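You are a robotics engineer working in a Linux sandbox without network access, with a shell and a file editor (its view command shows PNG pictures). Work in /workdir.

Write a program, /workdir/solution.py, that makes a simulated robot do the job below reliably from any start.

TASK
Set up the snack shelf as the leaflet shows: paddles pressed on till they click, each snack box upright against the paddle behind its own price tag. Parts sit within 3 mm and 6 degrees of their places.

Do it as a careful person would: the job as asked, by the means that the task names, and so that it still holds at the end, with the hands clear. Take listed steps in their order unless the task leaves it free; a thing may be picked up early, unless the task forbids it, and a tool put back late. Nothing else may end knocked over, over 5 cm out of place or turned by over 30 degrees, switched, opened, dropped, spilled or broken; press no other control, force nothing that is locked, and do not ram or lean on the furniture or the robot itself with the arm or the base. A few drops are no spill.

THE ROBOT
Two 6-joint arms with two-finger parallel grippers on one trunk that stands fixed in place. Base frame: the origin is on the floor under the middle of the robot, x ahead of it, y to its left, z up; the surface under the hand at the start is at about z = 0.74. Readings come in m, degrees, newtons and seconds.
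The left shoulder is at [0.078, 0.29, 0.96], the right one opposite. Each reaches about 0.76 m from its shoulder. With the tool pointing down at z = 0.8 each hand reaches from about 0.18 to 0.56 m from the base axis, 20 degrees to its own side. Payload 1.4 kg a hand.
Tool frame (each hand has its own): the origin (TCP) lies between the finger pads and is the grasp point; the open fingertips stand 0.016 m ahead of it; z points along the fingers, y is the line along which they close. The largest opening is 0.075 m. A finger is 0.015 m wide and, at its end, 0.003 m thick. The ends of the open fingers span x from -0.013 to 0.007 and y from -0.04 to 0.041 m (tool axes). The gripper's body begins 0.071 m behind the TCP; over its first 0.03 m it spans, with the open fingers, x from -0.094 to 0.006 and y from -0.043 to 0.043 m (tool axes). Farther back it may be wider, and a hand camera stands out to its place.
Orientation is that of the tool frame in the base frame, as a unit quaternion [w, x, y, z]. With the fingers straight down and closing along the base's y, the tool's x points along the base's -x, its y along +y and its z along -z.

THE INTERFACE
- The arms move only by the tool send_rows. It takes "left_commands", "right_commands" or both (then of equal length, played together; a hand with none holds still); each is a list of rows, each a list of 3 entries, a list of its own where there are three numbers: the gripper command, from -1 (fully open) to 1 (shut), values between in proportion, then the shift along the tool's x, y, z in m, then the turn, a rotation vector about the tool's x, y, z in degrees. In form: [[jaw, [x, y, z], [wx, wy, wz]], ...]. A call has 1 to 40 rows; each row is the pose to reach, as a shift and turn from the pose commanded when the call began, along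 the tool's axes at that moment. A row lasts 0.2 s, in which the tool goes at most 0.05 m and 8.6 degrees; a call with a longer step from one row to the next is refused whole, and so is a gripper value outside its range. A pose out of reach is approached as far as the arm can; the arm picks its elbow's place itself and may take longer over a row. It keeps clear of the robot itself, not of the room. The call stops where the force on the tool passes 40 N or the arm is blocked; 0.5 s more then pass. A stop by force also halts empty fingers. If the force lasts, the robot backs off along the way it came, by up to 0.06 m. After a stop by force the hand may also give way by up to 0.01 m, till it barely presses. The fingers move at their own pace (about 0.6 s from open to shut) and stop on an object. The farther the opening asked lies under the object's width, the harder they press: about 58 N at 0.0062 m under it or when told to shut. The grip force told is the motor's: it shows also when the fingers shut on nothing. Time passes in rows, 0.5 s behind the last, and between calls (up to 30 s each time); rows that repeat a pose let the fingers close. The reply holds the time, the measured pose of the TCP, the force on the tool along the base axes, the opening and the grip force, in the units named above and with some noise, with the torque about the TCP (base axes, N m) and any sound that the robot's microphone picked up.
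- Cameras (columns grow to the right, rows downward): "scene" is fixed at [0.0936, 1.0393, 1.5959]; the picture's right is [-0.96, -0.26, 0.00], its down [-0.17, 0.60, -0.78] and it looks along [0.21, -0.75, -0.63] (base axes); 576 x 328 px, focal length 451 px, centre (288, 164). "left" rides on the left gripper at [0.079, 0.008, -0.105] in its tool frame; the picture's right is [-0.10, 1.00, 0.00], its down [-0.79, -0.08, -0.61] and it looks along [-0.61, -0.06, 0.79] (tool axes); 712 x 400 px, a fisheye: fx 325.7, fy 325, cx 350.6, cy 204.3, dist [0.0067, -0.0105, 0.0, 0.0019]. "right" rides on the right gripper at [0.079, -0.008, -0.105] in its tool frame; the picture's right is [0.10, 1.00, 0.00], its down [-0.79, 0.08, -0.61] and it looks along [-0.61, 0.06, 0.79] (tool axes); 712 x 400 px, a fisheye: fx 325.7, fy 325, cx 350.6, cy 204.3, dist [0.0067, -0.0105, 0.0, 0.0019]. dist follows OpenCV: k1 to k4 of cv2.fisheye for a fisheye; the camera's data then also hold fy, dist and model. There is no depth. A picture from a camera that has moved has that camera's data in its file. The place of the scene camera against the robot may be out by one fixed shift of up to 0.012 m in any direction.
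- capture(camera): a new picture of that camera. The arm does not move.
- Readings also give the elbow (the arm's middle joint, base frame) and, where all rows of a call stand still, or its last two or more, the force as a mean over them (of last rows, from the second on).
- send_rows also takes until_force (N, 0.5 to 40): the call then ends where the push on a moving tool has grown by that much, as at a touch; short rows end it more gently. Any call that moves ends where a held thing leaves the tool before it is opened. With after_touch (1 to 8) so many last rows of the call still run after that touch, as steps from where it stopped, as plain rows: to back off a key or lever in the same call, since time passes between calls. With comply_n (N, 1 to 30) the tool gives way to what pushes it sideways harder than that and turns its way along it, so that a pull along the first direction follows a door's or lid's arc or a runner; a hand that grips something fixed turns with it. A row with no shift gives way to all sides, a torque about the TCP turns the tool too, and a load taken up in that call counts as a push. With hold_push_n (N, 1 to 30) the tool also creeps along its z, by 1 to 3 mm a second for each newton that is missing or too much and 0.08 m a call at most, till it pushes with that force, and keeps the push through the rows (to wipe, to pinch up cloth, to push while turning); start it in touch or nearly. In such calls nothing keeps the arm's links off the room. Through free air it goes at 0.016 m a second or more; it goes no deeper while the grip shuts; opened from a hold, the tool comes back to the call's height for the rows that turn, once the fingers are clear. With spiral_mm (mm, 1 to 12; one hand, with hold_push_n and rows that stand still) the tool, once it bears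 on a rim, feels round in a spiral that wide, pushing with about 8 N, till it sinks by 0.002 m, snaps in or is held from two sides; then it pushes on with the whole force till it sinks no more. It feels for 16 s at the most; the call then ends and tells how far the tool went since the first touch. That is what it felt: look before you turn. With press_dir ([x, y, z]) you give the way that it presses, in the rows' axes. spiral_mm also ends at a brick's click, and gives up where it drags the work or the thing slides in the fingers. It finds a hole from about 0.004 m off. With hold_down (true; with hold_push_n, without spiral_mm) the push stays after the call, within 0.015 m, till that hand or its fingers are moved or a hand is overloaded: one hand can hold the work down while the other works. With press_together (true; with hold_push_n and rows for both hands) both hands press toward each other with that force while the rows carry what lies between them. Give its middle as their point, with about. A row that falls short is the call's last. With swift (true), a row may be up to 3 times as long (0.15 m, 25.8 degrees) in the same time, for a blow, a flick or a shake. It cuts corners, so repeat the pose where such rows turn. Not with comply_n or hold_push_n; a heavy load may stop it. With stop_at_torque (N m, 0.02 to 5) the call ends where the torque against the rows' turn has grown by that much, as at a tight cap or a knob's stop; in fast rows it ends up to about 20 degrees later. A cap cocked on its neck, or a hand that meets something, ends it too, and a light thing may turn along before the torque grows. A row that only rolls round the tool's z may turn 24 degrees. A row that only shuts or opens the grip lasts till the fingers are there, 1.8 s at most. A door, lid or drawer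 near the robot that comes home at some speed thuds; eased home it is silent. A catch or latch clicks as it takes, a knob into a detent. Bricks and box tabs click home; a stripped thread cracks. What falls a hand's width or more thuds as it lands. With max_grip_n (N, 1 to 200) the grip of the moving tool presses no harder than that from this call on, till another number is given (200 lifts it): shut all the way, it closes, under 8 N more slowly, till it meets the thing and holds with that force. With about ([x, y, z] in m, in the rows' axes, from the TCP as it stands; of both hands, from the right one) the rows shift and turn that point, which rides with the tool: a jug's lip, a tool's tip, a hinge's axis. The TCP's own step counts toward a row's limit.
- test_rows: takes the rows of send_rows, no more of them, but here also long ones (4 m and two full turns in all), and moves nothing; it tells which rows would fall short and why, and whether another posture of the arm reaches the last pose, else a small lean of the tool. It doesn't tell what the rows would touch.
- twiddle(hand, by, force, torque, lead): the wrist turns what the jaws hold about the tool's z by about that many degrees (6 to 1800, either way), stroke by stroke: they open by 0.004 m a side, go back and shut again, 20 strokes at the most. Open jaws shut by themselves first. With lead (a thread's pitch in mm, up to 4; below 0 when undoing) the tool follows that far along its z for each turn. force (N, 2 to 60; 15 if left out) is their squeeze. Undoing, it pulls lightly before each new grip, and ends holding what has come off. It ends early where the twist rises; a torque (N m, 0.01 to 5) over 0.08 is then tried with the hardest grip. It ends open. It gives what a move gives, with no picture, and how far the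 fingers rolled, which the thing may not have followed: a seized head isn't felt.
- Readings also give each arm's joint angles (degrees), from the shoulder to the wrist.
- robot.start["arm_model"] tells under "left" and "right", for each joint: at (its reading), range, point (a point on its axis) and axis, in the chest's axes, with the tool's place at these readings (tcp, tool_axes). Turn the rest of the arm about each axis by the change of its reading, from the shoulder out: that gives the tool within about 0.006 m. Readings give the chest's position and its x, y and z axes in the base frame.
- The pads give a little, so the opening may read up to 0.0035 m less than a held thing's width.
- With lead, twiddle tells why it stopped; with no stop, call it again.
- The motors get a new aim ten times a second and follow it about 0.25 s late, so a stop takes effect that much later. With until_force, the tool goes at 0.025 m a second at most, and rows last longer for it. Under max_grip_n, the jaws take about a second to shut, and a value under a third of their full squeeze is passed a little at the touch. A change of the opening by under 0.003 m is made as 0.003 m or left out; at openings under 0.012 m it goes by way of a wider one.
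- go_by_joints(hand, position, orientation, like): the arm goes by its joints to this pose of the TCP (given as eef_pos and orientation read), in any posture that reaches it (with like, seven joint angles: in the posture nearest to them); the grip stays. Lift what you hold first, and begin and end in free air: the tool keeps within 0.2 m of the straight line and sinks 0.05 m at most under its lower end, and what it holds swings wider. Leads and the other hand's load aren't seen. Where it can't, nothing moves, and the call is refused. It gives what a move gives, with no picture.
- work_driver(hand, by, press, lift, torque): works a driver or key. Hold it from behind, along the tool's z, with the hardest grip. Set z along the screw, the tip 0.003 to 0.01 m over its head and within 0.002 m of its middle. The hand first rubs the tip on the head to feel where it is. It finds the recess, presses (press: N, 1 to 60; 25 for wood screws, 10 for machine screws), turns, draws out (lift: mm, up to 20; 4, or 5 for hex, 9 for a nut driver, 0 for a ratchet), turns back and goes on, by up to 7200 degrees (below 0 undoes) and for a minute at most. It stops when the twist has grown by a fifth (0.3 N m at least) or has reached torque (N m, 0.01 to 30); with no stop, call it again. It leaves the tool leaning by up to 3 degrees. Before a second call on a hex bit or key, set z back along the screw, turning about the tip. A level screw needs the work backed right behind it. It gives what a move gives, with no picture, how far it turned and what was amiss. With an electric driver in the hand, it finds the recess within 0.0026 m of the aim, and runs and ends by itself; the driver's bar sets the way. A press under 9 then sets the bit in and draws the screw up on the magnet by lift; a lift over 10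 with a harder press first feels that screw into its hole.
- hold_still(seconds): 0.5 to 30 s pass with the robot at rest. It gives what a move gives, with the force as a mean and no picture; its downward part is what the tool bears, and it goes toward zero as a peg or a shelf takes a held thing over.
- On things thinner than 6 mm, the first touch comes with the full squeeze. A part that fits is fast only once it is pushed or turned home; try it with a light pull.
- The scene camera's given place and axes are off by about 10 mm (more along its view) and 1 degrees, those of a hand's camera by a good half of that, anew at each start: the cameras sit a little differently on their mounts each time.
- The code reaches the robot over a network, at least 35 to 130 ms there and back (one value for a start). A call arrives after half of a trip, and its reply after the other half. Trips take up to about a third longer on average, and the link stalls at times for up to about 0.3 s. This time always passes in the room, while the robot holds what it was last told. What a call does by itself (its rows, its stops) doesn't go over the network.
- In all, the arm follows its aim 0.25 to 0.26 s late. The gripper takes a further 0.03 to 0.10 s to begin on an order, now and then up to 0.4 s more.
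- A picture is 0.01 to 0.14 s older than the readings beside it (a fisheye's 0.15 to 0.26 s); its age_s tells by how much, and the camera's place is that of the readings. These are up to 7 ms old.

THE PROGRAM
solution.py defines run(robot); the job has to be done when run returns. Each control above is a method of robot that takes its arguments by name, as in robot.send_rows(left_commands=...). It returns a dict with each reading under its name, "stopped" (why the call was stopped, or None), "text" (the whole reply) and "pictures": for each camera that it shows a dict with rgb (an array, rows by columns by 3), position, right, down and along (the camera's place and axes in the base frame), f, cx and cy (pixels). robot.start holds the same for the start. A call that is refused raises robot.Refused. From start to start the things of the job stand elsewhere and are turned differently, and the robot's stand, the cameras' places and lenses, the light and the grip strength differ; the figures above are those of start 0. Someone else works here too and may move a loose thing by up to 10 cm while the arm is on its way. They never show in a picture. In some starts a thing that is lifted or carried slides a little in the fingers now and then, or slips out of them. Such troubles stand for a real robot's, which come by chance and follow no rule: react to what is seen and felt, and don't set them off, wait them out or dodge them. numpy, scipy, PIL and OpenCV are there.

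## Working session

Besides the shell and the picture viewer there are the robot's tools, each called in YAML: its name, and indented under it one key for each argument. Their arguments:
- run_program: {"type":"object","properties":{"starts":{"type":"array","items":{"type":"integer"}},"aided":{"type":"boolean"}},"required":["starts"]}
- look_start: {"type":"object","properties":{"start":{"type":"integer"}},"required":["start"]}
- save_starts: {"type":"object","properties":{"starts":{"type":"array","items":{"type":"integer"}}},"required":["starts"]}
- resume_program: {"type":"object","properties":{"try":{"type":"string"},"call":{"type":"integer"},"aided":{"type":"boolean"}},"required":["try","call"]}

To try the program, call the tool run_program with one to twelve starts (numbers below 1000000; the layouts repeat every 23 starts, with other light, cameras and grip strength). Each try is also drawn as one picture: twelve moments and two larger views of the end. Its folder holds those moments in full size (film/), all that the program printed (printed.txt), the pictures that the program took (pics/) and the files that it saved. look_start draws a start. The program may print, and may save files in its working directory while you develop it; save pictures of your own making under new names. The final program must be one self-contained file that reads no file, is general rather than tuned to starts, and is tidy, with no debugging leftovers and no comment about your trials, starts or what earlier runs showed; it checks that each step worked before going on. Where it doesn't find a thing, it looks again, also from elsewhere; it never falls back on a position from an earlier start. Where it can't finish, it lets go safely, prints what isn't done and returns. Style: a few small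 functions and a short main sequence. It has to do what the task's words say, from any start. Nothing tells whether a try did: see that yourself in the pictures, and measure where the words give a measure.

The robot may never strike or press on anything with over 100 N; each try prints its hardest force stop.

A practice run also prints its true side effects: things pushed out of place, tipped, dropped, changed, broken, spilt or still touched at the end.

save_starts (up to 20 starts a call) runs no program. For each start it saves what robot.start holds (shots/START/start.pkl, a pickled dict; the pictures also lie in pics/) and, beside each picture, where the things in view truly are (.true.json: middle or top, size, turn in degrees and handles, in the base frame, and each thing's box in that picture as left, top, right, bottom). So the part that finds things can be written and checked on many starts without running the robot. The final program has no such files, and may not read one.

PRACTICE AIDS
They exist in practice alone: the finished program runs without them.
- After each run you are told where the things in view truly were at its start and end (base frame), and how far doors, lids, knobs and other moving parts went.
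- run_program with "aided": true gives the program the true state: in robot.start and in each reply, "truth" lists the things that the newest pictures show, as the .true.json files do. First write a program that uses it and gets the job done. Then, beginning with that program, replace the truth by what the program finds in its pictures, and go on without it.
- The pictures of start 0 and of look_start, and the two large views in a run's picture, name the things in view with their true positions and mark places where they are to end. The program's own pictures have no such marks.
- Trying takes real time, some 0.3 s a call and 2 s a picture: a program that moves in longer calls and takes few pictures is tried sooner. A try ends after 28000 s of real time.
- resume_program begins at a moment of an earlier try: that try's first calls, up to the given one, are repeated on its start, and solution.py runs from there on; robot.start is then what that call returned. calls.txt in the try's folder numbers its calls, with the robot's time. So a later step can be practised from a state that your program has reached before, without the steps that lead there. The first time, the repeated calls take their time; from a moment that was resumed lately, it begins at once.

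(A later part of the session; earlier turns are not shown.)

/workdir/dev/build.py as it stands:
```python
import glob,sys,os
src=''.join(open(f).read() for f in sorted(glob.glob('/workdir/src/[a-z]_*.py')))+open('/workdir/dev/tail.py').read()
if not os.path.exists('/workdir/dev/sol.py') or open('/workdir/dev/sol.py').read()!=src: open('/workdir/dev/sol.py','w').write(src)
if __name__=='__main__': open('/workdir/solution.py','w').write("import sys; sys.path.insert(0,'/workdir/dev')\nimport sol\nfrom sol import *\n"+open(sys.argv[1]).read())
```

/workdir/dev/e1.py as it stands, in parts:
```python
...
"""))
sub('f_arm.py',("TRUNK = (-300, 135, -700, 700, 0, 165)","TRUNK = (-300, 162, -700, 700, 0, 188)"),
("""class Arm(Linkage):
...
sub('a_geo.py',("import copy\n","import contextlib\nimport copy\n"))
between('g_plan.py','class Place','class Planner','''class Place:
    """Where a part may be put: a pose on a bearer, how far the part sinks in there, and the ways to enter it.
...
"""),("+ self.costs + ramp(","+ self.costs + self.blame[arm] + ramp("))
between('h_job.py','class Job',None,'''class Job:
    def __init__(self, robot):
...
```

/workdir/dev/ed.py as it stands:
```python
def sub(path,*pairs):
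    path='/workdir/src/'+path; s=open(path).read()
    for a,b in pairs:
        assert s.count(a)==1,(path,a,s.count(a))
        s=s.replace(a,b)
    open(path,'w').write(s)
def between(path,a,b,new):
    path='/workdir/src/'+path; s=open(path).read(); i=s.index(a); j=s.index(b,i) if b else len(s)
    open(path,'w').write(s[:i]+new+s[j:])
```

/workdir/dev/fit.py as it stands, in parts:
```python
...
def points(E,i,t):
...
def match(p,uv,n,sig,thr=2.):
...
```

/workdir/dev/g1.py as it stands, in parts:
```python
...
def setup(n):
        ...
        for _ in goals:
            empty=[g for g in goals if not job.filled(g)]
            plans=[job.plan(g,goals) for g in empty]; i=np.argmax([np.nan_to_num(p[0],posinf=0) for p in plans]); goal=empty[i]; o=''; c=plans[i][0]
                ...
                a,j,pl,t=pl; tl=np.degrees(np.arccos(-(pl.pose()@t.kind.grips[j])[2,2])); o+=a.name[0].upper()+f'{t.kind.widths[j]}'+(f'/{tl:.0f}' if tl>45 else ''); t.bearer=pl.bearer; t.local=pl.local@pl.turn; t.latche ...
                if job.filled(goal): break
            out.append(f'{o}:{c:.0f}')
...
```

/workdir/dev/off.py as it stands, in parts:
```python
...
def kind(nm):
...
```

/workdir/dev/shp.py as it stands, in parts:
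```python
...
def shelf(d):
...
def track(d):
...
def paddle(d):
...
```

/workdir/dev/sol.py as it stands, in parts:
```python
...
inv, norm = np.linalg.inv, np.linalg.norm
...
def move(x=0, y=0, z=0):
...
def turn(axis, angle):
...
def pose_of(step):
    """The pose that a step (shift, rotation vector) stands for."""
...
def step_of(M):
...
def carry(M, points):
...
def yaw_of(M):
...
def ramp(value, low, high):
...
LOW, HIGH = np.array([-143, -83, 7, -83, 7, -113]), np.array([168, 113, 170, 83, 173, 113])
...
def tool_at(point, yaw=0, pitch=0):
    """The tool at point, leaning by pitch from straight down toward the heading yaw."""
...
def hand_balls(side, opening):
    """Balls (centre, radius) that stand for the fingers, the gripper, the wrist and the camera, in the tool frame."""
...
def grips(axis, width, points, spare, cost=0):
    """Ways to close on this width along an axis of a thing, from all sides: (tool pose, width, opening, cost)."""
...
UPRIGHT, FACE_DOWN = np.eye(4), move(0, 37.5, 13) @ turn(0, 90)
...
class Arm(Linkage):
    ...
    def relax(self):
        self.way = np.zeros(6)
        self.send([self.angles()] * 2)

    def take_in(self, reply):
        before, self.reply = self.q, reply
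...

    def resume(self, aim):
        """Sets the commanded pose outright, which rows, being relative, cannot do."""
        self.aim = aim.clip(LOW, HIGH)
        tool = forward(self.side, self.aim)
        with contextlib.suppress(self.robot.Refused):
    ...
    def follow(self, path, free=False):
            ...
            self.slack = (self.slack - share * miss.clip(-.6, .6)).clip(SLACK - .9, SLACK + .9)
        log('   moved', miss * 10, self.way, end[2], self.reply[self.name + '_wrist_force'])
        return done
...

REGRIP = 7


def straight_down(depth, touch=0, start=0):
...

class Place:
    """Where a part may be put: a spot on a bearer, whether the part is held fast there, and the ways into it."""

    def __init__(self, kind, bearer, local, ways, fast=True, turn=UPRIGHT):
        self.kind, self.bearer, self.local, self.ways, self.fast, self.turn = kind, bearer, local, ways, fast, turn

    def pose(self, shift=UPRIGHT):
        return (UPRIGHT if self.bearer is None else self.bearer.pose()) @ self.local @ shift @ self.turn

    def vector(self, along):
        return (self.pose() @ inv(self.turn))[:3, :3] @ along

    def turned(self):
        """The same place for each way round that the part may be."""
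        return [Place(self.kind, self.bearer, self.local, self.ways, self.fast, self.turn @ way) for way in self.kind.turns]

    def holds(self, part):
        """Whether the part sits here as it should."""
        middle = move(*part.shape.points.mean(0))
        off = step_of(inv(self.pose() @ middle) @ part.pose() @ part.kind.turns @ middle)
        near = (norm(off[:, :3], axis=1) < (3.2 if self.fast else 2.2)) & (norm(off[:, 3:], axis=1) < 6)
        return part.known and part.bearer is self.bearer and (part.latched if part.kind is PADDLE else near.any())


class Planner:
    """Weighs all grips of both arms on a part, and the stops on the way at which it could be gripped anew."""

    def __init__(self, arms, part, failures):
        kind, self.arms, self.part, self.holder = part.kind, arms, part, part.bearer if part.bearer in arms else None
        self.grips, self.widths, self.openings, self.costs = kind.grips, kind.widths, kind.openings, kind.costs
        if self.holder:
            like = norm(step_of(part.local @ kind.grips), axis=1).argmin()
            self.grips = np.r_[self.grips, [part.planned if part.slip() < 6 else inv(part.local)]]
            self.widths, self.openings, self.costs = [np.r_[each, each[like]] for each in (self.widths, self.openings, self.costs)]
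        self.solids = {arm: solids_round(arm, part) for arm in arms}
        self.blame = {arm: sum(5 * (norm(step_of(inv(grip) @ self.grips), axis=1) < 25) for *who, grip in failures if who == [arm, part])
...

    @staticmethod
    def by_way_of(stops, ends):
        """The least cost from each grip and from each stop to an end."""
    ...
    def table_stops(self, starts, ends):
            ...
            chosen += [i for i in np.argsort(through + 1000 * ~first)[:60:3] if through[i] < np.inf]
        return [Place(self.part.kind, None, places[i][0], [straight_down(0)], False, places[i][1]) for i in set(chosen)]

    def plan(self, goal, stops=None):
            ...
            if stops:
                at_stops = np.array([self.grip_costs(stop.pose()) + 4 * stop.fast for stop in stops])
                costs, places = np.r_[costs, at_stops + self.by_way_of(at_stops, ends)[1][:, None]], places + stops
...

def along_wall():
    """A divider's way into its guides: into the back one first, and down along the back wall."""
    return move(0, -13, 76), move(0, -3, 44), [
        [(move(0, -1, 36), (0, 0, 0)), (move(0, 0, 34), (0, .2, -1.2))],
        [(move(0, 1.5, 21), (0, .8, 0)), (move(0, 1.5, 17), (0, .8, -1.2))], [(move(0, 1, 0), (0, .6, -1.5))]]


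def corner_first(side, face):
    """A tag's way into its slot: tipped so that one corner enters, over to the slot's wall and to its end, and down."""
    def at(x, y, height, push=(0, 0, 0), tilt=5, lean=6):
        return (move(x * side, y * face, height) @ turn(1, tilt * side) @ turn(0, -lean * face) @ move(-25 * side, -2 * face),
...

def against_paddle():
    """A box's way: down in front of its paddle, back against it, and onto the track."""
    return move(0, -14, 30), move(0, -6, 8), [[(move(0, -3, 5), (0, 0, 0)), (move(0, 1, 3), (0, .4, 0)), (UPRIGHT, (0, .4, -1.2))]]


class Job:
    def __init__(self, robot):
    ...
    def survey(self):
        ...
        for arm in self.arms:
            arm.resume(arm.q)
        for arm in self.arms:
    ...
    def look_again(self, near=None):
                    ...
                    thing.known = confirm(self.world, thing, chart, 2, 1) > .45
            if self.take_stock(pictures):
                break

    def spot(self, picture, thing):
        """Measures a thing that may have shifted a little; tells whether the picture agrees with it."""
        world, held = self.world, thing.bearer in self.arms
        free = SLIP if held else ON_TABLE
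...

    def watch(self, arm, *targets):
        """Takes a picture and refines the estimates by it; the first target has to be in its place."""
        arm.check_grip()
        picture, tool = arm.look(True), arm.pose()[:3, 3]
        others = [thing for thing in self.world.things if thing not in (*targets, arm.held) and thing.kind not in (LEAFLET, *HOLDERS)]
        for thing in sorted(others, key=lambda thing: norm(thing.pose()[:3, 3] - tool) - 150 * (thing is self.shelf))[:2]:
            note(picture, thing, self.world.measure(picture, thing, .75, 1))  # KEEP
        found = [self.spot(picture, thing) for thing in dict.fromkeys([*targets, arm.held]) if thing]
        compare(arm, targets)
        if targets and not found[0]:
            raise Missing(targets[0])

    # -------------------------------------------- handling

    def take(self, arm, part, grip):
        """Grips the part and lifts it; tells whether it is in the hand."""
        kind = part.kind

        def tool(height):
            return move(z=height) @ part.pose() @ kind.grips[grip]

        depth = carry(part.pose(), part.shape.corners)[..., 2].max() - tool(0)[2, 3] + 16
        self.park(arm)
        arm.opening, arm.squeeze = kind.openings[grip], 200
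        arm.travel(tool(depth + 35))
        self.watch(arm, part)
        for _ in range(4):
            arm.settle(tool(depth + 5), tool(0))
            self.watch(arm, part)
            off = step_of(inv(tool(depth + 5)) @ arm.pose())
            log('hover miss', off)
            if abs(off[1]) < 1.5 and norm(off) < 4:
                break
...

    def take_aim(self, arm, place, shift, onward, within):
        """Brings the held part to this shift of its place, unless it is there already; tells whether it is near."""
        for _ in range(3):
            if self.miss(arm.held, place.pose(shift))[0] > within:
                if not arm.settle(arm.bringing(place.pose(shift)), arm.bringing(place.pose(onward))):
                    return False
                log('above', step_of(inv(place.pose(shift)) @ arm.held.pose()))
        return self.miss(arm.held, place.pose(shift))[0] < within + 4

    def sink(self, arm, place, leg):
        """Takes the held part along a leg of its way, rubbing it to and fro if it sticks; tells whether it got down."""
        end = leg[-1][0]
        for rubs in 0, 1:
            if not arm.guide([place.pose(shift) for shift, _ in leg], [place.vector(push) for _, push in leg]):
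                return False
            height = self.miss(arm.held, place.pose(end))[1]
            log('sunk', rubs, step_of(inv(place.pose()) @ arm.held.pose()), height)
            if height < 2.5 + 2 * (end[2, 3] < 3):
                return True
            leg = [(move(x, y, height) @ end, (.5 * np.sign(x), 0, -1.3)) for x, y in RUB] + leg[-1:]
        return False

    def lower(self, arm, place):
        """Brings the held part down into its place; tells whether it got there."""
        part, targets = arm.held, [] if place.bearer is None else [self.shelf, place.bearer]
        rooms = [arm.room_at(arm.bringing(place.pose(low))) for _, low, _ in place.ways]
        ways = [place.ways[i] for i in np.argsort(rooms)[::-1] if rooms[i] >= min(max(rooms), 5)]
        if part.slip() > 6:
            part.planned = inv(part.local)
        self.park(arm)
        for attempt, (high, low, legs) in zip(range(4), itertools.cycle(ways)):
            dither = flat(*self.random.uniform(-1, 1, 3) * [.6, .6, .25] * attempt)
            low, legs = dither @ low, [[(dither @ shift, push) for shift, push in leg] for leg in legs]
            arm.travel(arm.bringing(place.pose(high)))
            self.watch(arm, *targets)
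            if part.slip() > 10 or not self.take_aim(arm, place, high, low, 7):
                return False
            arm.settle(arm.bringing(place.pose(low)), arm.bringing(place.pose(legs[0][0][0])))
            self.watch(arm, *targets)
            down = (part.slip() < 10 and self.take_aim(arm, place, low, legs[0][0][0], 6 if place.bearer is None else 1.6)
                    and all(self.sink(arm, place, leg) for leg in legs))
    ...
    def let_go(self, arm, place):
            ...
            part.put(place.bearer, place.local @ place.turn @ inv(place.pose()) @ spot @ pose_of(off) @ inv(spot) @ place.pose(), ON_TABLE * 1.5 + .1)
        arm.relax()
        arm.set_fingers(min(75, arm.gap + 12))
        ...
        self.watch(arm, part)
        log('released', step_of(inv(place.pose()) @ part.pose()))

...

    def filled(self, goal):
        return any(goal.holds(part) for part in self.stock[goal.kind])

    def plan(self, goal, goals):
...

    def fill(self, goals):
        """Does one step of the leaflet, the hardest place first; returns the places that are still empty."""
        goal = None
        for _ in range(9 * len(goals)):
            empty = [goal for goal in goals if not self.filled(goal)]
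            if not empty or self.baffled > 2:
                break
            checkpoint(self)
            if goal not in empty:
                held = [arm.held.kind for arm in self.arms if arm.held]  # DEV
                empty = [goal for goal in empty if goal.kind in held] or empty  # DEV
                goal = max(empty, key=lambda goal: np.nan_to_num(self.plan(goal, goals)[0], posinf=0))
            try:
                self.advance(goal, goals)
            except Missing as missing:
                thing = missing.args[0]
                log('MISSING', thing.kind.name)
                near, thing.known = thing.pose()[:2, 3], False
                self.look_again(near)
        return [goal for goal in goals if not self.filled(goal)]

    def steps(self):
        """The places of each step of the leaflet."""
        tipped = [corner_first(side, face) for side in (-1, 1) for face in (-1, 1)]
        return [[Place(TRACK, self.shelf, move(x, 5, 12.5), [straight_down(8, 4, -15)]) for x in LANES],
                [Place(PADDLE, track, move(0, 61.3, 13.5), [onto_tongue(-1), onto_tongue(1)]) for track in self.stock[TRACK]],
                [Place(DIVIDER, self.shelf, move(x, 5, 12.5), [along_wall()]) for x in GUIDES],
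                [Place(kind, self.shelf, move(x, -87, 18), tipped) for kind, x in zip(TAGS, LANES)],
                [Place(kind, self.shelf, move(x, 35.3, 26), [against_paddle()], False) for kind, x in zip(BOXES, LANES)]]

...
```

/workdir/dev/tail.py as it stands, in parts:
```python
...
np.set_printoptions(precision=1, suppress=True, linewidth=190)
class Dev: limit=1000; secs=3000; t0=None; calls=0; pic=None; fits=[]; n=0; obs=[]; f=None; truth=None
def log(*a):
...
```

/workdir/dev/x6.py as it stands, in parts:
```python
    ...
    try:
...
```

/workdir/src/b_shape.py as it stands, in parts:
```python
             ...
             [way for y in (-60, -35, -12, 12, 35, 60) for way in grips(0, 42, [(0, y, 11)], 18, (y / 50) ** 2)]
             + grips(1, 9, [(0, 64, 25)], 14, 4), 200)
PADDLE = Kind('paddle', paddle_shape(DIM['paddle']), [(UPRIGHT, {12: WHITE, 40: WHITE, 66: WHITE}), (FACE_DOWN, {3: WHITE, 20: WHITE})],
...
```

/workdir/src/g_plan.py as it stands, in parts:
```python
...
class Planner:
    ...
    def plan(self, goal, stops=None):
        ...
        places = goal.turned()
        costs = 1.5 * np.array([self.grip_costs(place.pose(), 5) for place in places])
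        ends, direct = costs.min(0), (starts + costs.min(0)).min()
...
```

```bash
cd /workdir; cat > dev/slips.py <<'E'
"""jumps of the held thing in the fingers, and of things on the table, from the logged truth"""
import sys,glob,re
for d in sorted(glob.glob(f'/workdir/runs/{sys.argv[1]}*')):
    last=None; out=[]
    for l in open(d+'/log.txt'):
        m=re.match(r'\[(\d+)\] +true (.*?) \[(.*)\] slip ([\d.]+)',l)
        if m:
            s=float(m[4])
            if last and last[0]==m[2] and int(m[1])-last[2]<8 and abs(s-last[1])>2.5: out.append(f'{m[1]}:{m[2]} {last[1]}>{s}')
            last=m[2],s,int(m[1])
    print(d.split('/')[-1],*out,sep=' | ')
E
python3 dev/slips.py 030; grep -h WIDE runs/030_*/log.txt | sed 's/  */ /g' | cut -c1-90 | head -30
```

```text
030_start0 | 216:track 3.8>6.5 | 244:track 9.1>0.1 | 622:yellow box 4.6>9.2
030_start1 | 140:paddle 0.8>4.8
030_start13 | 314:divider 7.2>0.1 | 322:divider 0.3>5.3 | 453:divider 7.9>0.1 | 626:divider 5.5>9.0 | 646:divider 10.3>0.1 | 691:divider 3.4>7.3 | 694:divider 7.3>0.1
030_start6 | 127:paddle 1.8>4.5 | 340:red box 5.7>9.1 | 350:red box 10.3>2.5 | 411:red box 7.0>0.4
[47] WIDE track 0.2 0.74 145.95 5.55 [ 44.1 -24.6 0.1 0. -0.4 0.3]
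[65] WIDE track 0.74 0.96 73.24 5.38 [ -0. -24.5 -0.2 0.2 0.1 0. ]
[192] WIDE track 0.78 0.86 28.01 1.5 [ 0.1 0.4 0.3 0.9 -0. -0.2]
[216] WIDE track 0.79 0.91 43.94 0.96 [ 0. 0.2 -0.1 2. -0.1 -0.1]
[227] WIDE track 0.79 0.9 36.49 3.31 [ 0. 8.7 -0.1 -0.1 -0.3 0. ]
[317] WIDE track 0.73 0.98 34.25 1.01 [-0.3 -2.1 0.3 0.1 0.1 -0.7]
[325] WIDE paddle 0.79 0.91 11.29 1.11 [-0. 0.3 -0.2 0.4 -0.1 0.6]
[336] WIDE shelf 0.73 0.85 19.88 2.07 [-0. 0.6 0.7 0.4 -0.2 -0.1]
[340] WIDE track 0.77 0.87 15.0 0.81 [-0.2 -0.4 -0.3 -0.1 -0.2 -0.5]
[348] WIDE paddle 0.51 0.89 50.32 2.66 [-0.9 -0.7 -0.4 1. 0.5 -0.2]
[350] WIDE paddle 0.82 0.93 14.48 1.22 [ 0.8 -0.3 0.1 0.1 -0.4 -0.4]
[382] WIDE paddle 0.62 0.86 24.5 0.81 [ 0. -0.4 1.8 -0.8 0.3 -0. ]
[400] WIDE paddle 0.81 0.98 11.4 1.19 [-0.3 -0.9 1.6 1.6 0. 0.1]
[500] WIDE green tag 0.74 0.92 6.58 0.47 [ 0. -0.2 -0.1 0.1 -0.1 -1.4]
[528] WIDE red box 0.85 0.99 20.09 1.34 [ 0.3 0.3 0.4 -0.3 -0.1 -0. ]
[594] WIDE green box 0.85 0.96 17.22 1.47 [-0.2 0.1 -0.2 0.4 0.2 -0.1]
[622] WIDE yellow box 0.51 0.84 45.83 2.55 [ 0.3 -2.7 -9.2 -3.3 -0.1 0.1]
[624] WIDE shelf 0.71 0.93 9.98 1.48 [ 2. -0.3 -0.5 0.1 0.5 0.1]
[627] WIDE shelf 0.66 0.99 15.86 0.41 [ 1.9 -0.4 -0.7 -0.1 0.2 0. ]
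[98] WIDE shelf 0.5 0.93 117.59 2.23 [ 1.4 3.4 -1.1 0.7 -0.2 0.3]
[140] WIDE paddle 0.84 0.98 9.99 0.95 [-0.3 -1. 1.4 1.5 0.1 0. ]
[189] WIDE track 0.84 0.99 25.69 0.74 [-0. 0.9 -0.2 0. -0.2 -0.5]
[285] WIDE green tag 0.76 0.97 8.28 0.94 [-0.3 -3.6 -0.2 0. 0. -0.6]
[423] WIDE shelf 0.7 0.98 13.87 1.53 [ 1.3 -1.8 -2.5 -0.2 0.5 0.1]
[162] WIDE track 0.82 0.94 13.06 1.34 [-0.4 -0.2 0.5 0.2 0.1 -0.3]
[194] WIDE paddle 0.43 0.89 38.87 1.63 [-6.2 0.9 -0.9 0. -0.1 -1.5]
[210] WIDE shelf 0.83 0.92 11.56 1.23 [ 0.4 -1.3 -0.6 -0.3 0.3 0.2]
[267] WIDE divider 0.73 1.0 19.52 0.97 [-0.2 3.6 1. 3.5 0.1 -0.1]
[322] WIDE divider 0.79 1.0 15.13 0.89 [-0.1 4.8 -1.2 4.6 -0. 0. ]
[570] WIDE divider 0.75 1.0 17.51 0.92 [-0.2 4.6 0.6 3.9 0.1 -0. ]
```

```bash
cd /workdir; cat > /tmp/e.py <<'E'
from ed import *
sub('f_arm.py',("""                self.way = np.zeros(6)
                self.resume(self.q)
                self.check_grip()
""","""                self.way, self.aim = np.zeros(6), self.q
                for arm in self.world.members[:2]:
                    arm.resume()
                self.check_grip()
"""),('''    def resume(self, aim):
        """Sets the commanded pose outright, which rows, being relative, cannot do."""
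        self.aim = aim.clip(LOW, HIGH)
''','''    def resume(self):
        """Sets the commanded pose to the aim outright, which rows, being relative, cannot do."""
        self.aim = self.aim.clip(LOW, HIGH)
'''),("""        log('   moved',""","""        if done and free and abs(miss).max() > 1.8: log('EVENT miss', miss)  # DEV
        log('   moved',"""))
between('g_plan.py','class Place:','class Planner:','''class Place:
    """Where a part may be put: a spot on a bearer and the ways into it.

    Free are the components of its pose that nothing there sets; leeway is how far off it may seem when it is in.
    """

    def __init__(self, kind, bearer, local, ways, free=FAST, leeway=(5, 5, 4.5), turn=UPRIGHT):
        self.kind, self.bearer, self.local, self.ways, self.free, self.leeway, self.turn = kind, bearer, local, ways, free, leeway, turn

    def frame(self):
        return self.local if self.bearer is None else self.bearer.pose() @ self.local

    def pose(self, shift=UPRIGHT):
        return self.frame() @ shift @ self.turn

    def turned(self):
        """The same place for each way round that the part may be."""
        return [Place(self.kind, self.bearer, self.local, self.ways, self.free, self.leeway, self.turn @ way) for way in self.kind.turns]

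    def miss(self, part, shift=UPRIGHT):
        """How far the part's lower corners are from where this shift has them: across, along and above."""
        corners = carry(shift @ self.turn, part.shape.corners.reshape(-1, 3))
        low = corners[corners[:, 2] < corners[:, 2].min() + 10]
        off = carry(inv(self.frame()) @ part.pose() @ inv(shift @ self.turn), low) - low
        return np.r_[abs(off[:, :2]).max(0), off[:, 2].max()]

    def holds(self, part):
        """Whether the part sits here as it should."""
        middle = move(*part.shape.points.mean(0))
        off = step_of(inv(self.pose() @ middle) @ part.pose() @ part.kind.turns @ middle)
        near = (norm(off[:, :3], axis=1) < (2.2 if self.free.any() else 3.2)) & (norm(off[:, 3:], axis=1) < 5)
        return part.known and part.bearer is self.bearer and (part.latched if part.kind is PADDLE else near.any())


''')
sub('g_plan.py',("REGRIP = 7\n","REGRIP = 7\nFAST, ACROSS = np.zeros(6), np.array([1, 0, 0, 0, 0, 1])\n"),
 ("[straight_down(0)], False, places[i][1])","[straight_down(0)], ON_TABLE, (12, 12, 4.5), places[i][1])"),
 ("+ 4 * stop.fast for","+ 4 * (stop.bearer is not None) for"))
between('h_job.py','def along_wall():','def corner_first','''def along_wall():
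    """A divider's way into its guides: nose down, into the back guide first, and down along the back wall."""
    def at(y, height, push=(0, 0, 0), dip=3):
        return move(0, 84 + y, height) @ turn(0, dip) @ move(0, -84), push

    return at(-13, 80)[0], at(-3, 46)[0], [[at(-1, 37), at(0, 34, (0, .2, -1.2))], [at(1.5, 28, (0, .8, 0)), at(1.5, 22, (0, .8, -1.2))],
                                           [at(1.5, 10, (0, .7, -1)), at(1, 0, (0, .3, -1.5), 0)]]


''')
between('h_job.py','def against_paddle():','class Job:','''def against_paddle():
    """A box's way: down in front of its paddle, back till it presses against it, and onto the track."""
    return move(0, -17, 30), move(0, -9, 9), [[(move(0, -3, 6), (0, 0, 0)), (move(0, 5, 4), (0, .6, 0)), (move(0, 5, 0), (0, .6, -1.4))]]


''')
between('h_job.py','    def watch(self','    # -------------------------------------------- handling','''    def watch(self, arm, *targets):
        """Takes a picture and refines the estimates by it; the first target has to be in its place. Returns those that are."""
        arm.check_grip()
        picture, tool = arm.look(True), arm.pose()[:3, 3]
        others = [thing for thing in self.world.things if thing not in (*targets, arm.held) and thing.kind not in (LEAFLET, *HOLDERS)]
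        for thing in sorted(others, key=lambda thing: norm(thing.pose()[:3, 3] - tool) - 150 * (thing is self.shelf))[:2]:
            note(picture, thing, self.world.measure(picture, thing, .75, 1))  # KEEP
        found = [thing for thing in dict.fromkeys([*targets, arm.held]) if thing and self.spot(picture, thing)]
        compare(arm, targets)
        if targets and targets[0] not in found:
            raise Missing(targets[0])
        return found

    def inspect(self, goals):
        """Looks at the whole shelf from two sides, and measures the parts in these places against it."""
        parts = [part for goal in goals for part in self.stock[goal.kind] if goal.holds(part)]
        middle, found = self.shelf.pose()[:3, 3], []
        arm = min(self.arms, key=lambda arm: norm(arm.pose()[:3, 3] - middle))
        self.park(arm)
        for part in parts:
            part.loosen(ON_TABLE * (2 if part.kind in BOXES else .1))
        for aside in 60, -60:
            x, y, _ = middle + [0, aside * arm.side, 0]
            out = np.array([x - 60, y - 300 * arm.side])
            arm.travel(tool_at((x, y, 235), np.degrees(np.arctan2(out[1], out[0])) / 2, 35 * ramp(norm(out), 330, 650)))
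            found += self.watch(arm, self.shelf, *parts)
            log('INSPECT', *[step_of(inv(goal.pose()) @ part.pose())[:3] * np.r_[np.diag(part.local)[:2].round(), 1] for goal, part in zip(goals, parts)])
        for part in parts:
            if part not in found:
                raise Missing(part)

''')
sub('h_job.py',("arm.resume(arm.q)","arm.resume()"),
("""        arm.opening, arm.squeeze = kind.openings[grip], 200
        arm.travel(tool(depth + 35))
        self.watch(arm, part)
        for _ in range(4):
            arm.settle(tool(depth + 5), tool(0))
            self.watch(arm, part)
""","""        arm.opening, arm.squeeze, expected = kind.openings[grip], 200, part.pose()
        arm.travel(tool(depth + 35))
        self.watch(arm, part)
        for _ in range(4):
            if norm((part.pose() - expected)[:3, 3]) > 25:
                raise Missing(part)
            if not arm.settle(tool(depth + 5), tool(0)):
                return False
            self.watch(arm, part)
"""),
("""            if self.take_stock(pictures):
                break
""","""            if self.take_stock(pictures):
                return
        for thing in itertools.chain(*self.stock.values()):
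            if not thing.known and thing.bearer in self.world.things:
                thing.known = confirm(self.world, thing, chart, 2, 1) > .4
"""))
between('h_job.py','    @staticmethod\n    def miss','        arm.relax()','''    def take_aim(self, arm, place, shift, onward, within):
        """Brings the held part to this shift of its place, unless it is there already; tells whether it is near."""
        for _ in range(3):
            if norm(place.miss(arm.held, shift)[:2]) > within:
                if not arm.settle(arm.bringing(place.pose(shift)), arm.bringing(place.pose(onward))):
                    return False
                log('above', step_of(inv(place.pose(shift)) @ arm.held.pose()))
        return norm(place.miss(arm.held, shift)[:2]) < within + 4

    def sink(self, arm, place, leg, leeway):
        """Takes the held part along a leg of its way, rubbing it to and fro if it sticks; tells whether it got down."""
        end = leg[-1][0]
        for rubs in 0, 1:
            if not arm.guide([place.pose(shift) for shift, _ in leg], [place.frame()[:3, :3] @ push for _, push in leg]):
                return False
            height = place.miss(arm.held, end)[2]
            log('sunk', rubs, step_of(inv(place.frame()) @ arm.held.pose() @ inv(place.turn)), height)
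            if height < leeway:
                return True
            leg = [(move(x, y, height) @ end, (.5 * np.sign(x), 0, -1.3)) for x, y in RUB] + leg[-1:]
        return False

    def lower(self, arm, place):
        """Brings the held part down into its place; tells whether it got there."""
        part, targets = arm.held, [] if place.bearer is None else [self.shelf, place.bearer]
        rooms = [arm.room_at(arm.bringing(place.pose(low))) for _, low, _ in place.ways]
        ways = [place.ways[i] for i in np.argsort(rooms)[::-1] if rooms[i] >= min(max(rooms), 5)]
        if part.slip() > 6:
            part.planned = inv(part.local)
        self.park(arm)
        offset = np.zeros(6)
        for high, low, legs in (ways * 4)[:4]:
            low, legs = pose_of(offset) @ low, [[(pose_of(offset) @ shift, push) for shift, push in leg] for leg in legs]
            arm.travel(arm.bringing(place.pose(high)))
            self.watch(arm, *targets)
            if part.slip() > 10 or not self.take_aim(arm, place, high, low, 7):
                return False
            arm.settle(arm.bringing(place.pose(low)), arm.bringing(place.pose(legs[0][0][0])))
            self.watch(arm, *targets)
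            down = (part.slip() < 10 and self.take_aim(arm, place, low, legs[0][0][0], 6 if place.bearer is None else 1.6)
                    and all(self.sink(arm, place, leg, place.leeway[2] if leg is legs[-1] else 2.5) for leg in legs))
            self.watch(arm, *targets)
            log('  seen', place.offset(part), place.miss(part))
            if down and (place.miss(part)[:2] < place.leeway[:2]).all():
                catch = part.kind is PADDLE and place.bearer is not None
                part.latched = catch and (arm.clicked or any(arm.press(force) for force in (14, 19, 24, 29, 34)))
                if part.latched or not catch:
                    return True
            if place.free.any():
                offset = offset - .5 * place.free * place.offset(part).clip(-3, 3)
            else:
                offset = self.random.uniform(-1, 1, 6) * [1.2, 1.2, 0, 0, 0, .5]
            arm.lift(max(high[2, 3] - place.offset(part)[2], 3), 8)
            if part.slip() > 10:
                return False
        return False

    def let_go(self, arm, place):
        part, arm.held = arm.held, None
        part.put(place.bearer, place.local @ pose_of(place.offset(part) * place.free) @ place.turn, place.free * 1.2 + .35)
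''')
sub('g_plan.py',("""    def miss(self, part, shift=UPRIGHT):""","""    def offset(self, part):
        return step_of(inv(self.frame()) @ part.pose() @ inv(self.turn))

    def miss(self, part, shift=UPRIGHT):"""))
between('h_job.py','    def fill(self','    def steps','''    def fill(self, goals):
        """Does one step of the leaflet, the hardest place first, and checks it; returns the places that are still empty."""
        goal = None
        for _ in range(9 * len(goals)):
            checkpoint(self)
            try:
                empty = self.empty(goals)
                if empty:
                    if goal not in empty:
                        held = [arm.held.kind for arm in self.arms if arm.held]  # DEV
                        empty = [goal for goal in empty if goal.kind in held] or empty  # DEV
                        goal = max(empty, key=lambda goal: np.nan_to_num(self.plan(goal, goals)[0], posinf=0))
                    self.advance(goal, goals)
                if not self.empty(goals):
                    self.inspect(goals)
            except Missing as missing:
                thing = missing.args[0]
                log('MISSING', thing.kind.name)
                near, thing.known = thing.pose()[:2, 3], False
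                self.look_again(near)
            if not self.empty(goals) or self.baffled > 2:
                break
        return self.empty(goals)

''')
sub('h_job.py',("""    def filled(self, goal):
        return any(goal.holds(part) for part in self.stock[goal.kind])
""","""    def empty(self, goals):
        return [goal for goal in goals if not any(goal.holds(part) for part in self.stock[goal.kind])]
"""),("[along_wall()]) for","[along_wall()], FAST, (5, 7, 8)) for"),("[against_paddle()], False) for","[against_paddle()], ACROSS, (1.7, 8, 4.5)) for"),
("log('released', step_of(inv(place.pose()) @ part.pose()))","log('released', place.offset(part))"))
E
dev/py /tmp/e.py; sed -i 's/not job.filled(g)/job.empty([g])/; s/if job.filled(goal)/if not job.empty([goal])/' dev/g1.py; dev/py build.py x6.py; grep -n "\.fast\|filled\|\.vector\|self.miss" dev/sol.py; timeout 300 dev/py g1.py "[9]"; cat dev/x7.py 2>/dev/null | head; ls dev/x*.py
```

```text
9 R42:5 R42:7 :inf R54L54:13 R33R33R54:24 R33L33R54:26 R3:5 R3:5 R4:13 R50:5 R50:5 R36:8 L66/45:8 L66:7 30s
def run(robot):
    job,=recall('/workdir/runs/021_start1/c0207.pkl',Count(robot)); Dev.limit=330; Dev.secs=700
    try:
        goals=job.steps()[2]; arm=[a for a in job.arms if a.held][0]; part=arm.held
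        place=min((p for p in goals[1].turned()),key=lambda p: job.plan(goals[1],goals)[3].turn[0,0]!=p.turn[0,0])
        def at(x,h,y=-4.5): return arm.bringing(place.pose(move(x,y)),h)
        def say(t): log(t,step_of(inv(place.local)@inv(job.shelf.pose())@part.pose()@inv(place.turn)),np.array(job.miss(part,place.pose())[1]),force(arm)[0])
        arm.travel(at(0,75)); job.watch(arm,job.shelf)
        for x in 0,1.5,-1.5,3,-3,.7,-.7,2.2,-2.2,0:
            arm.settle(at(x,43)); job.watch(arm,job.shelf); arm.settle(at(x,43)); say(f'ABOVE {x}')
dev/x1.py
dev/x2.py
dev/x3.py
dev/x4.py
dev/x5.py
dev/x6.py
dev/x7.py
dev/x8.py
dev/x9.py
```

```bash
cd /workdir; cat > /tmp/e.py <<'E'
from ed import *
between('g_plan.py','    def crowd_costs','    def grip_costs','''    def crowd_costs(self, arm, pose, solids, wanted, spare=100):
        """What it costs to come near the part itself and, opened by spare only, near the solids."""
        costs, clear = np.full(len(self.grips), np.inf), np.inf
        if wanted.any():
            for some, openings in ([(pose, self.part.shape.boxes)], self.openings), (solids, np.minimum(self.openings, self.widths + spare)):
                if some:
                    balls = {opening: hand_balls(arm.side, opening) for opening in set(openings[wanted])}
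                    hands = np.array([balls[opening] for opening in openings[wanted]])
                    clear = np.minimum(clear, Obstacles(some).clearance(pose @ self.grips[wanted], hands))
            costs[wanted] = np.where(clear > .5, 8 * ramp(clear, 6, .5) ** 2, np.inf)
        return costs

''')
E
dev/py /tmp/e.py; dev/py build.py x6.py; cat > /tmp/t.py <<'E'
from g1 import *
job=setup(9); goals=job.steps()[0]; goal=goals[2]
for part in job.stock[TRACK]:
    P=Planner(job.arms,part,[]); e=P.grip_costs(goal.pose(),5); s=P.grip_costs(part.pose()); N=len(P.grips)
    print([( 'LR'[i//N],int(P.widths[i%N]),round(float(e[i]),1),round(float(s[i]),1)) for i in np.argsort(e)[:3]],s.min())
    st=P.table_stops(s,1.5*e); print(len(st), [(x.pose()[:2,3],round(yaw_of(x.pose())),P.grip_costs(x.pose())[e.argmin()]) for x in st[:5]]); print(P.plan(goal)[0])
E
dev/py /tmp/t.py
```

```text
[('L', 42, inf, inf), ('L', 42, inf, inf), ('L', 42, inf, inf)] 0.0576
0 []
inf
[('L', 42, inf, inf), ('L', 42, inf, inf), ('L', 42, inf, inf)] 0.9329766150036786
0 []
inf
[('L', 42, inf, inf), ('L', 42, inf, inf), ('L', 42, inf, inf)] 0.0576
0 []
inf
```

```bash
cd /workdir; sed -i 's/grips(1, 9, \[(0, 64, 25)\], 14, 4)/grips(1, 9, [(0, 64, 27.5)], 14, 4)/' src/b_shape.py; dev/py build.py x6.py; timeout 500 dev/py g1.py "[9,12,11,5]"
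```

```text
9 R42:0 R42:3 :inf R54L4:8 R33R33R54:19 R33L33R54:21 R3:0 R3:0 R4:8 R50:0 R50:0 L66/45:4 R36:4 L66:3 33s
12 L42/52:19 L42R42:8 R42:8 R4:1 R54:0 R24R33R54:21 R3:10 R3:0 R4:9 R50:0 R50:0 L66:4 R36:4 L66:3 19s
11 L42R42:9 R42/45:6 L42/45R42:13 R4:6 R54:8 R54R4:8 R3:1 R3:1 R4:9 R50:0 R50:0 L36/60:8 L66/45:5 R66:2 25s
5 R42:9 L42R42:10 L9R42:16 R54:0 R54:1 R54R54:8 R3:0 R3:0 R4:8 R50:0 R50:0 L66/45:5 L66:3 R66:1 17s
```

```bash
cd /workdir; cat > /tmp/t.py <<'E'
from g1 import *
job=setup(9); g=job.steps()[0][2]
part=job.stock[TRACK][0]; P=Planner(job.arms,part,[])
for arm in job.arms:
    r=P.reach_costs(arm,g.pose()[None])[0]; idx=np.flatnonzero(r<np.inf)
    ob=Obstacles(P.solids[arm]); own=Obstacles([(g.pose(),part.shape.boxes)])
    op=np.minimum(P.openings,P.widths+5)
    cl=np.array([[o.clearance((g.pose()@P.grips[i])[None],hand_balls(arm.side,w[i]))[0] for o,w in((ob,op),(own,P.openings))] for i in idx])
    for j in np.argsort(-cl.min(1))[:7]:
        i=idx[j]; T=g.pose()@P.grips[i]; b=hand_balls(arm.side,op[i]); d=ob.distance(carry(T,b[:,:3])); k=np.unravel_index((d-b[:,3:]).argmin(),d.shape)
        print(arm.name,P.widths[i],P.grips[i][:3,3],round(r[i],1),cl[j],'tilt',round(np.degrees(np.arccos(-T[2,2]))),b[k[0]],k[1],ob.tops[k[1]],carry(inv(job.shelf.pose())@T,b[k[0]][None,:3]))
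E
dev/py /tmp/t.py
```

```text
left 42 [ 0.  65.1 17.5] 4.4 [-0.8  9. ] tilt 52 [  7.   33.7 -20.2   0. ] 2 70.0 [[123.7  90.4  36.7]]
left 42 [ 0.  17.9 16.7] 6.1 [-5.4 -5.4] tilt 60 [ -6. -31. -70.  13.] 2 70.0 [[59.  80.5 69.4]]
left 42 [ 0.  40.9 16.7] 3.0 [-5.4 -5.4] tilt 60 [ -6. -10. -70.  13.] 2 70.0 [[ 80.  103.5  69.4]]
left 42 [ 0.  65.9 16.7] 3.6 [-5.4 -5.4] tilt 60 [  7.   33.7 -20.2   0. ] 2 70.0 [[123.7  91.9  33.3]]
left 9 [-4.2 64.  34.6] 5.7 [-5.4  6.5] tilt 45 [  85.    8. -114.   18.] 2 70.0 [[-55.   77.   67.6]]
left 9 [-5.1 64.  34. ] 5.8 [-8.9  6.5] tilt 52 [  85.    8. -114.   18.] 5 49.0 [[-57.3  77.   48.4]]
left 9 [-5.9 64.  33.2] 6.2 [-9.   6.5] tilt 60 [  85.    8. -114.   18.] 5 49.0 [[-57.2  77.   29.1]]
right 9 [-3.3 64.  35.1] 4.7 [0.1 6.5] tilt 38 [  7.   20.5 -29.    0. ] 2 70.0 [[63.5 89.5 66.3]]
right 9 [-2.3 64.  35.4] 4.4 [0.1 6.5] tilt 30 [  7.   20.5 -29.    0. ] 2 70.0 [[67.2 89.5 69.5]]
right 9 [-4.2 64.  34.6] 5.0 [-2.   6.5] tilt 45 [  7.   22.8 -35.    0. ] 2 70.0 [[56.1 91.8 66.9]]
right 9 [-5.9 64.  33.2] 5.8 [-2.   6.5] tilt 60 [  7.   22.8 -35.    0. ] 2 70.0 [[50.3 91.8 57.2]]
right 9 [-5.1 64.  34. ] 5.4 [-2.1  6.5] tilt 52 [  7.   22.8 -35.    0. ] 2 70.0 [[52.8 91.7 62.2]]
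right 42 [-0.  29.9 17.5] 5.4 [-4.5  9. ] tilt 52 [  85.   -8. -114.   18.] 1 30.0 [[  98.  -107.3   31.9]]
right 42 [-0.  29.1 16.7] 4.8 [-5.4 -5.4] tilt 60 [  85.   -8. -114.   18.] 1 30.0 [[  98.  -107.2   12.6]]
```

```bash
cd /workdir; sed -i 's/self.grip_costs(place.pose(), 5)/self.grip_costs(place.pose(), 3)/' src/g_plan.py; dev/py build.py x6.py; timeout 500 dev/py g1.py "[9]"; cat > dev/x7.py <<'E'
def run(robot):
    import glob
    job,=recall(PATH,Count(robot)); Dev.limit=Dev.calls+MORE; Dev.secs=900
    try:
        for goals in job.steps()[FIRST:LAST]:
            empty=job.fill(goals); log('STEP DONE',len(empty),time.process_time())
        job.park()
    except Cut: pass
E
cat > rs <<'E'
#!/bin/bash
# rs RUN CALL FIRST LAST MORE : solution.py resumes from a checkpoint
cd /workdir; printf "PATH='/workdir/runs/$1/c%04d.pkl'; FIRST,LAST,MORE=$3,$4,$5\n" $2 | cat - dev/x7.py > dev/x8.py; dev/py build.py x8.py
E
chmod +x rs; ls runs/030_start13/c*.pkl | tr '\n' ' ' | sed 's#runs/030_start13/##g'; ./rs 030_start13 216 2 5 330
```

```text
9 L42R9:28 R42:3 L42R42:9 R4:2 R33R33R54:19 R33L33R54:21 R3:0 R3:0 R4:8 R50:0 R50:0 L66/45:4 R36:4 L66:3 32s
c0044.pkl c0053.pkl c0063.pkl c0074.pkl c0084.pkl c0093.pkl c0105.pkl c0119.pkl c0129.pkl c0137.pkl c0148.pkl c0157.pkl c0171.pkl c0179.pkl c0192.pkl c0202.pkl c0216.pkl c0224.pkl c0268.pkl c0312.pkl c0356.pkl c0403.pkl c0451.pkl c0496.pkl c0511.pkl c0521.pkl c0571.pkl c0616.pkl c0644.pkl c0692.pkl c0704.pkl c0712.pkl c0724.pkl c0732.pkl c0743.pkl c0753.pkl c0765.pkl c0778.pkl c0791.pkl c0800.pkl c0832.pkl c0841.pkl c0859.pkl c0868.pkl calls.pkl 
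```

```bash
cd /workdir
sed -i 's/limit=1000; secs=3000/limit=900; secs=3000/' dev/tail.py; dev/py build.py x6.py
```

```text
(no output)
```

run_program:
  starts: [13,9,11,7,3]
  aided: true

```text
start 13: the program ran to its end; ended at 1281 s after 760 calls; force stops 0; side effects: none; picture: runs/031_start13/film.png
truly, at the start (base frame, m): spare snack shelf middle [0.494, -0.062, 0.775], turned -84.0 degrees; lane divider middle [0.457, -0.256, 0.775], turned -93.0 degrees; lane divider middle [0.455, -0.3, 0.775], turned -93.0 degrees; pusher track middle [0.521, 0.173, 0.755], turned 86.0 degrees; yellow price tag middle [0.491, -0.365, 0.761], turned -90.0 degrees; yellow oat bites box middle [0.341, 0.393, 0.787], turned -54.0 degrees; pusher track middle [0.332, 0.021, 0.755], turned 170.0 degrees; red price tag middle [0.419, -0.365, 0.761], turned -90.0 degrees; red raisins box middle [0.396, 0.273, 0.787], turned -97.0 degrees; pusher track middle [0.653, 0.278, 0.755], turned -175.0 degrees; green price tag middle [0.455, -0.365, 0.761], turned -90.0 degrees; green apple chips box middle [0.479, -0.493, 0.787], turned -78.0 degrees; pusher paddle middle [0.6, -0.322, 0.777], turned -88.0 degrees; pusher paddle middle [0.596, -0.392, 0.777], turned -92.0 degrees; pusher paddle middle [0.564, -0.473, 0.777], turned -53.0 degrees; tag block middle [0.455, -0.365, 0.747], turned -90.0 degrees
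truly, at the end (base frame, m): spare snack shelf middle [0.494, -0.062, 0.775], turned -84.0 degrees; lane divider middle [0.496, -0.016, 0.783], turned -84.0 degrees; lane divider middle [0.504, -0.106, 0.783], turned -84.0 degrees; pusher track middle [0.5, -0.061, 0.767], turned -85.0 degrees; yellow price tag middle [0.399, 0.019, 0.775], turned -84.0 degrees; yellow oat bites box middle [0.521, 0.03, 0.813], turned -84.0 degrees; pusher track middle [0.509, -0.151, 0.767], turned -85.0 degrees; red price tag middle [0.407, -0.071, 0.775], turned -84.0 degrees; red raisins box middle [0.529, -0.059, 0.813], turned -83.0 degrees; pusher track middle [0.491, 0.029, 0.767], turned -84.0 degrees; green price tag middle [0.416, -0.161, 0.775], turned -85.0 degrees; green apple chips box middle [0.536, -0.148, 0.813], turned -84.0 degrees; tag block middle [0.454, -0.365, 0.747], turned -91.0 degrees; divider rack middle [0.456, -0.279, 0.75], turned -4.0 degrees

start 9: the program ran to its end; ended at 1110 s after 573 calls; force stops 0; side effects: snack pack3 is still touched; picture: runs/031_start9/film.png
truly, at the start (base frame, m): spare snack shelf middle [0.493, -0.131, 0.775], turned 5.0 degrees; lane divider middle [0.457, -0.279, 0.775], turned -101.0 degrees; lane divider middle [0.448, -0.322, 0.775], turned -101.0 degrees; pusher track middle [0.318, 0.046, 0.755], turned -88.0 degrees; yellow price tag middle [0.484, -0.409, 0.761], turned -95.0 degrees; yellow oat bites box middle [0.448, 0.293, 0.787], turned -80.0 degrees; pusher track middle [0.581, 0.242, 0.755], turned -172.0 degrees; red price tag middle [0.412, -0.403, 0.761], turned -95.0 degrees; red raisins box middle [0.507, 0.328, 0.787], turned -90.0 degrees; pusher track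 middle [0.311, 0.209, 0.755], turned 7.0 degrees; green price tag middle [0.448, -0.406, 0.761], turned -95.0 degrees; green apple chips box middle [0.428, -0.542, 0.787], turned -60.0 degrees; pusher paddle middle [0.637, -0.305, 0.753], turned 37.0 degrees; pusher paddle middle [0.541, -0.402, 0.753], turned 1.0 degrees; pusher paddle middle [0.529, -0.505, 0.777], turned -109.0 degrees; tag block middle [0.448, -0.406, 0.747], turned -95.0 degrees
truly, at the end (base frame, m): spare snack shelf middle [0.493, -0.131, 0.775], turned 5.0 degrees; lane divider middle [0.447, -0.13, 0.783], turned -175.0 degrees; lane divider middle [0.538, -0.122, 0.783], turned 5.0 degrees; pusher track middle [0.582, -0.119, 0.767], turned 6.0 degrees; yellow price tag middle [0.412, -0.226, 0.775], turned -175.0 degrees; yellow oat bites box middle [0.448, 0.293, 0.787], turned -80.0 degrees; pusher track middle [0.402, -0.134, 0.767], turned 5.0 degrees; red price tag middle [0.5, -0.218, 0.775], turned -175.0 degrees; red raisins box middle [0.507, 0.328, 0.787], turned -90.0 degrees; pusher track middle [0.492, -0.126, 0.767], turned 6.0 degrees; green price tag middle [0.589, -0.211, 0.775], turned 5.0 degrees; green apple chips box middle [0.191, -0.456, 0.969], turned -1.0 degrees; pusher paddle middle [0.397, -0.073, 0.804], turned 5.0 degrees; pusher paddle middle [0.486, -0.065, 0.804], turned 4.0 degrees; pusher paddle middle [0.576, -0.058, 0.804], turned 4.0 degrees; divider rack middle [0.452, -0.301, 0.75], turned -12.0 degrees

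start 11: the program ran to its end; ended at 626 s after 345 calls; force stops 0; side effects: none; picture: runs/031_start11/film.png
truly, at the start (base frame, m): spare snack shelf middle [0.462, -0.104, 0.775], turned 173.0 degrees; lane divider middle [0.597, -0.252, 0.775], turned -91.0 degrees; lane divider middle [0.597, -0.296, 0.775], turned -91.0 degrees; pusher track middle [0.584, 0.065, 0.755], turned 86.0 degrees; yellow price tag middle [0.371, -0.371, 0.761], turned -79.0 degrees; yellow oat bites box middle [0.435, 0.306, 0.787], turned 22.0 degrees; pusher track middle [0.356, 0.178, 0.755], turned 13.0 degrees; red price tag middle [0.3, -0.385, 0.761], turned -79.0 degrees; red raisins box middle [0.507, 0.328, 0.787], turned -90.0 degrees; pusher track middle [0.724, 0.248, 0.755], turned 111.0 degrees; green price tag middle [0.336, -0.378, 0.761], turned -79.0 degrees; green apple chips box middle [0.483, -0.397, 0.787], turned -78.0 degrees; pusher paddle middle [0.641, -0.453, 0.777], turned -111.0 degrees; pusher paddle middle [0.561, -0.42, 0.777], turned -62.0 degrees; pusher paddle middle [0.42, -0.528, 0.777], turned -92.0 degrees; tag block middle [0.336, -0.378, 0.747], turned -79.0 degrees
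truly, at the end (base frame, m): spare snack shelf middle [0.462, -0.104, 0.775], turned 173.0 degrees; lane divider middle [0.597, -0.252, 0.775], turned -91.0 degrees; lane divider middle [0.597, -0.296, 0.775], turned -91.0 degrees; pusher track middle [0.461, -0.109, 0.767], turned 173.0 degrees; yellow price tag middle [0.371, -0.371, 0.761], turned -79.0 degrees; yellow oat bites box middle [0.435, 0.306, 0.787], turned 22.0 degrees; pusher track middle [0.551, -0.12, 0.767], turned 173.0 degrees; red price tag middle [0.3, -0.385, 0.761], turned -79.0 degrees; red raisins box middle [0.507, 0.328, 0.787], turned -90.0 degrees; pusher track middle [0.372, -0.099, 0.767], turned 173.0 degrees; green price tag middle [0.336, -0.378, 0.761], turned -79.0 degrees; green apple chips box middle [0.483, -0.397, 0.787], turned -78.0 degrees; pusher paddle middle [0.364, -0.159, 0.804], turned 173.0 degrees; pusher paddle middle [0.561, -0.42, 0.777], turned -62.0 degrees; pusher paddle middle [0.454, -0.17, 0.804], turned 174.0 degrees; tag block middle [0.336, -0.378, 0.747], turned -79.0 degrees

start 7: the program ran to its end; ended at 1069 s after 566 calls; force stops 0; side effects: none; picture: runs/031_start7/film.png
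truly, at the start (base frame, m): spare snack shelf middle [0.461, 0.107, 0.775], turned -96.0 degrees; lane divider middle [0.508, -0.087, 0.775], turned -77.0 degrees; lane divider middle [0.518, -0.13, 0.775], turned -77.0 degrees; pusher track middle [0.347, 0.353, 0.755], turned 112.0 degrees; yellow price tag middle [0.509, -0.221, 0.761], turned -84.0 degrees; yellow oat bites box middle [0.357, 0.539, 0.787], turned -82.0 degrees; pusher track middle [0.581, 0.358, 0.755], turned 82.0 degrees; red price tag middle [0.438, -0.228, 0.761], turned -84.0 degrees; red raisins box middle [0.527, 0.568, 0.787], turned -5.0 degrees; pusher track middle [0.565, 0.481, 0.755], turned 101.0 degrees; green price tag middle [0.474, -0.224, 0.761], turned -84.0 degrees; green apple chips box middle [0.341, -0.278, 0.787], turned -123.0 degrees; pusher paddle middle [0.676, -0.269, 0.753], turned 137.0 degrees; pusher paddle middle [0.589, -0.224, 0.777], turned -73.0 degrees; pusher paddle middle [0.543, -0.36, 0.753], turned 143.0 degrees; tag block middle [0.474, -0.224, 0.747], turned -84.0 degrees
truly, at the end (base frame, m): spare snack shelf middle [0.461, 0.107, 0.775], turned -96.0 degrees; lane divider middle [0.471, 0.152, 0.783], turned -95.0 degrees; lane divider middle [0.462, 0.062, 0.783], turned -96.0 degrees; pusher track middle [0.458, 0.017, 0.767], turned -95.0 degrees; yellow price tag middle [0.384, 0.205, 0.775], turned -95.0 degrees; yellow oat bites box middle [0.505, 0.193, 0.813], turned -95.0 degrees; pusher track middle [0.476, 0.197, 0.767], turned -95.0 degrees; red price tag middle [0.374, 0.115, 0.775], turned -95.0 degrees; red raisins box middle [0.496, 0.104, 0.813], turned -96.0 degrees; pusher track middle [0.467, 0.107, 0.767], turned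 -96.0 degrees; green price tag middle [0.365, 0.026, 0.775], turned -95.0 degrees; green apple chips box middle [0.486, 0.015, 0.813], turned -95.0 degrees; pusher paddle middle [0.519, 0.012, 0.804], turned -95.0 degrees; tag block middle [0.469, -0.225, 0.747], turned -84.0 degrees

start 3: the program ran to its end; ended at 949 s after 521 calls; force stops 0; side effects: none; picture: runs/031_start3/film.png
truly, at the start (base frame, m): spare snack shelf middle [0.529, -0.057, 0.775], turned -94.0 degrees; lane divider middle [0.492, -0.234, 0.775], turned -91.0 degrees; lane divider middle [0.491, -0.278, 0.775], turned -91.0 degrees; pusher track middle [0.331, 0.062, 0.755], turned -131.0 degrees; yellow price tag middle [0.374, -0.333, 0.761], turned -53.0 degrees; yellow oat bites box middle [0.439, 0.408, 0.787], turned -69.0 degrees; pusher track middle [0.641, 0.2, 0.755], turned -27.0 degrees; red price tag middle [0.316, -0.376, 0.761], turned -53.0 degrees; red raisins box middle [0.449, 0.304, 0.787], turned -106.0 degrees; pusher track middle [0.521, 0.21, 0.755], turned 3.0 degrees; green price tag middle [0.345, -0.354, 0.761], turned -53.0 degrees; green apple chips box middle [0.46, -0.436, 0.787], turned -115.0 degrees; pusher paddle middle [0.669, -0.333, 0.777], turned -83.0 degrees; pusher paddle middle [0.535, -0.344, 0.777], turned -97.0 degrees; pusher paddle middle [0.543, -0.454, 0.777], turned -84.0 degrees; tag block middle [0.345, -0.354, 0.747], turned -53.0 degrees
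truly, at the end (base frame, m): spare snack shelf middle [0.529, -0.057, 0.775], turned -94.0 degrees; lane divider middle [0.532, -0.102, 0.783], turned -94.0 degrees; lane divider middle [0.538, -0.013, 0.783], turned -94.0 degrees; pusher track middle [0.541, 0.033, 0.767], turned -94.0 degrees; yellow price tag middle [0.449, 0.038, 0.775], turned -94.0 degrees; yellow oat bites box middle [0.57, 0.031, 0.813], turned -95.0 degrees; pusher track middle [0.529, -0.147, 0.767], turned -94.0 degrees; red price tag middle [0.442, -0.051, 0.775], turned -94.0 degrees; red raisins box middle [0.564, -0.058, 0.813], turned -94.0 degrees; pusher track middle [0.535, -0.057, 0.767], turned -93.0 degrees; green price tag middle [0.436, -0.141, 0.775], turned -94.0 degrees; green apple chips box middle [0.558, -0.15, 0.813], turned -94.0 degrees; pusher paddle middle [0.602, 0.028, 0.804], turned -94.0 degrees; pusher paddle middle [0.589, -0.151, 0.804], turned -94.0 degrees; tag block middle [0.345, -0.354, 0.747], turned -54.0 degrees; divider rack middle [0.491, -0.258, 0.75], turned -1.0 degrees
```

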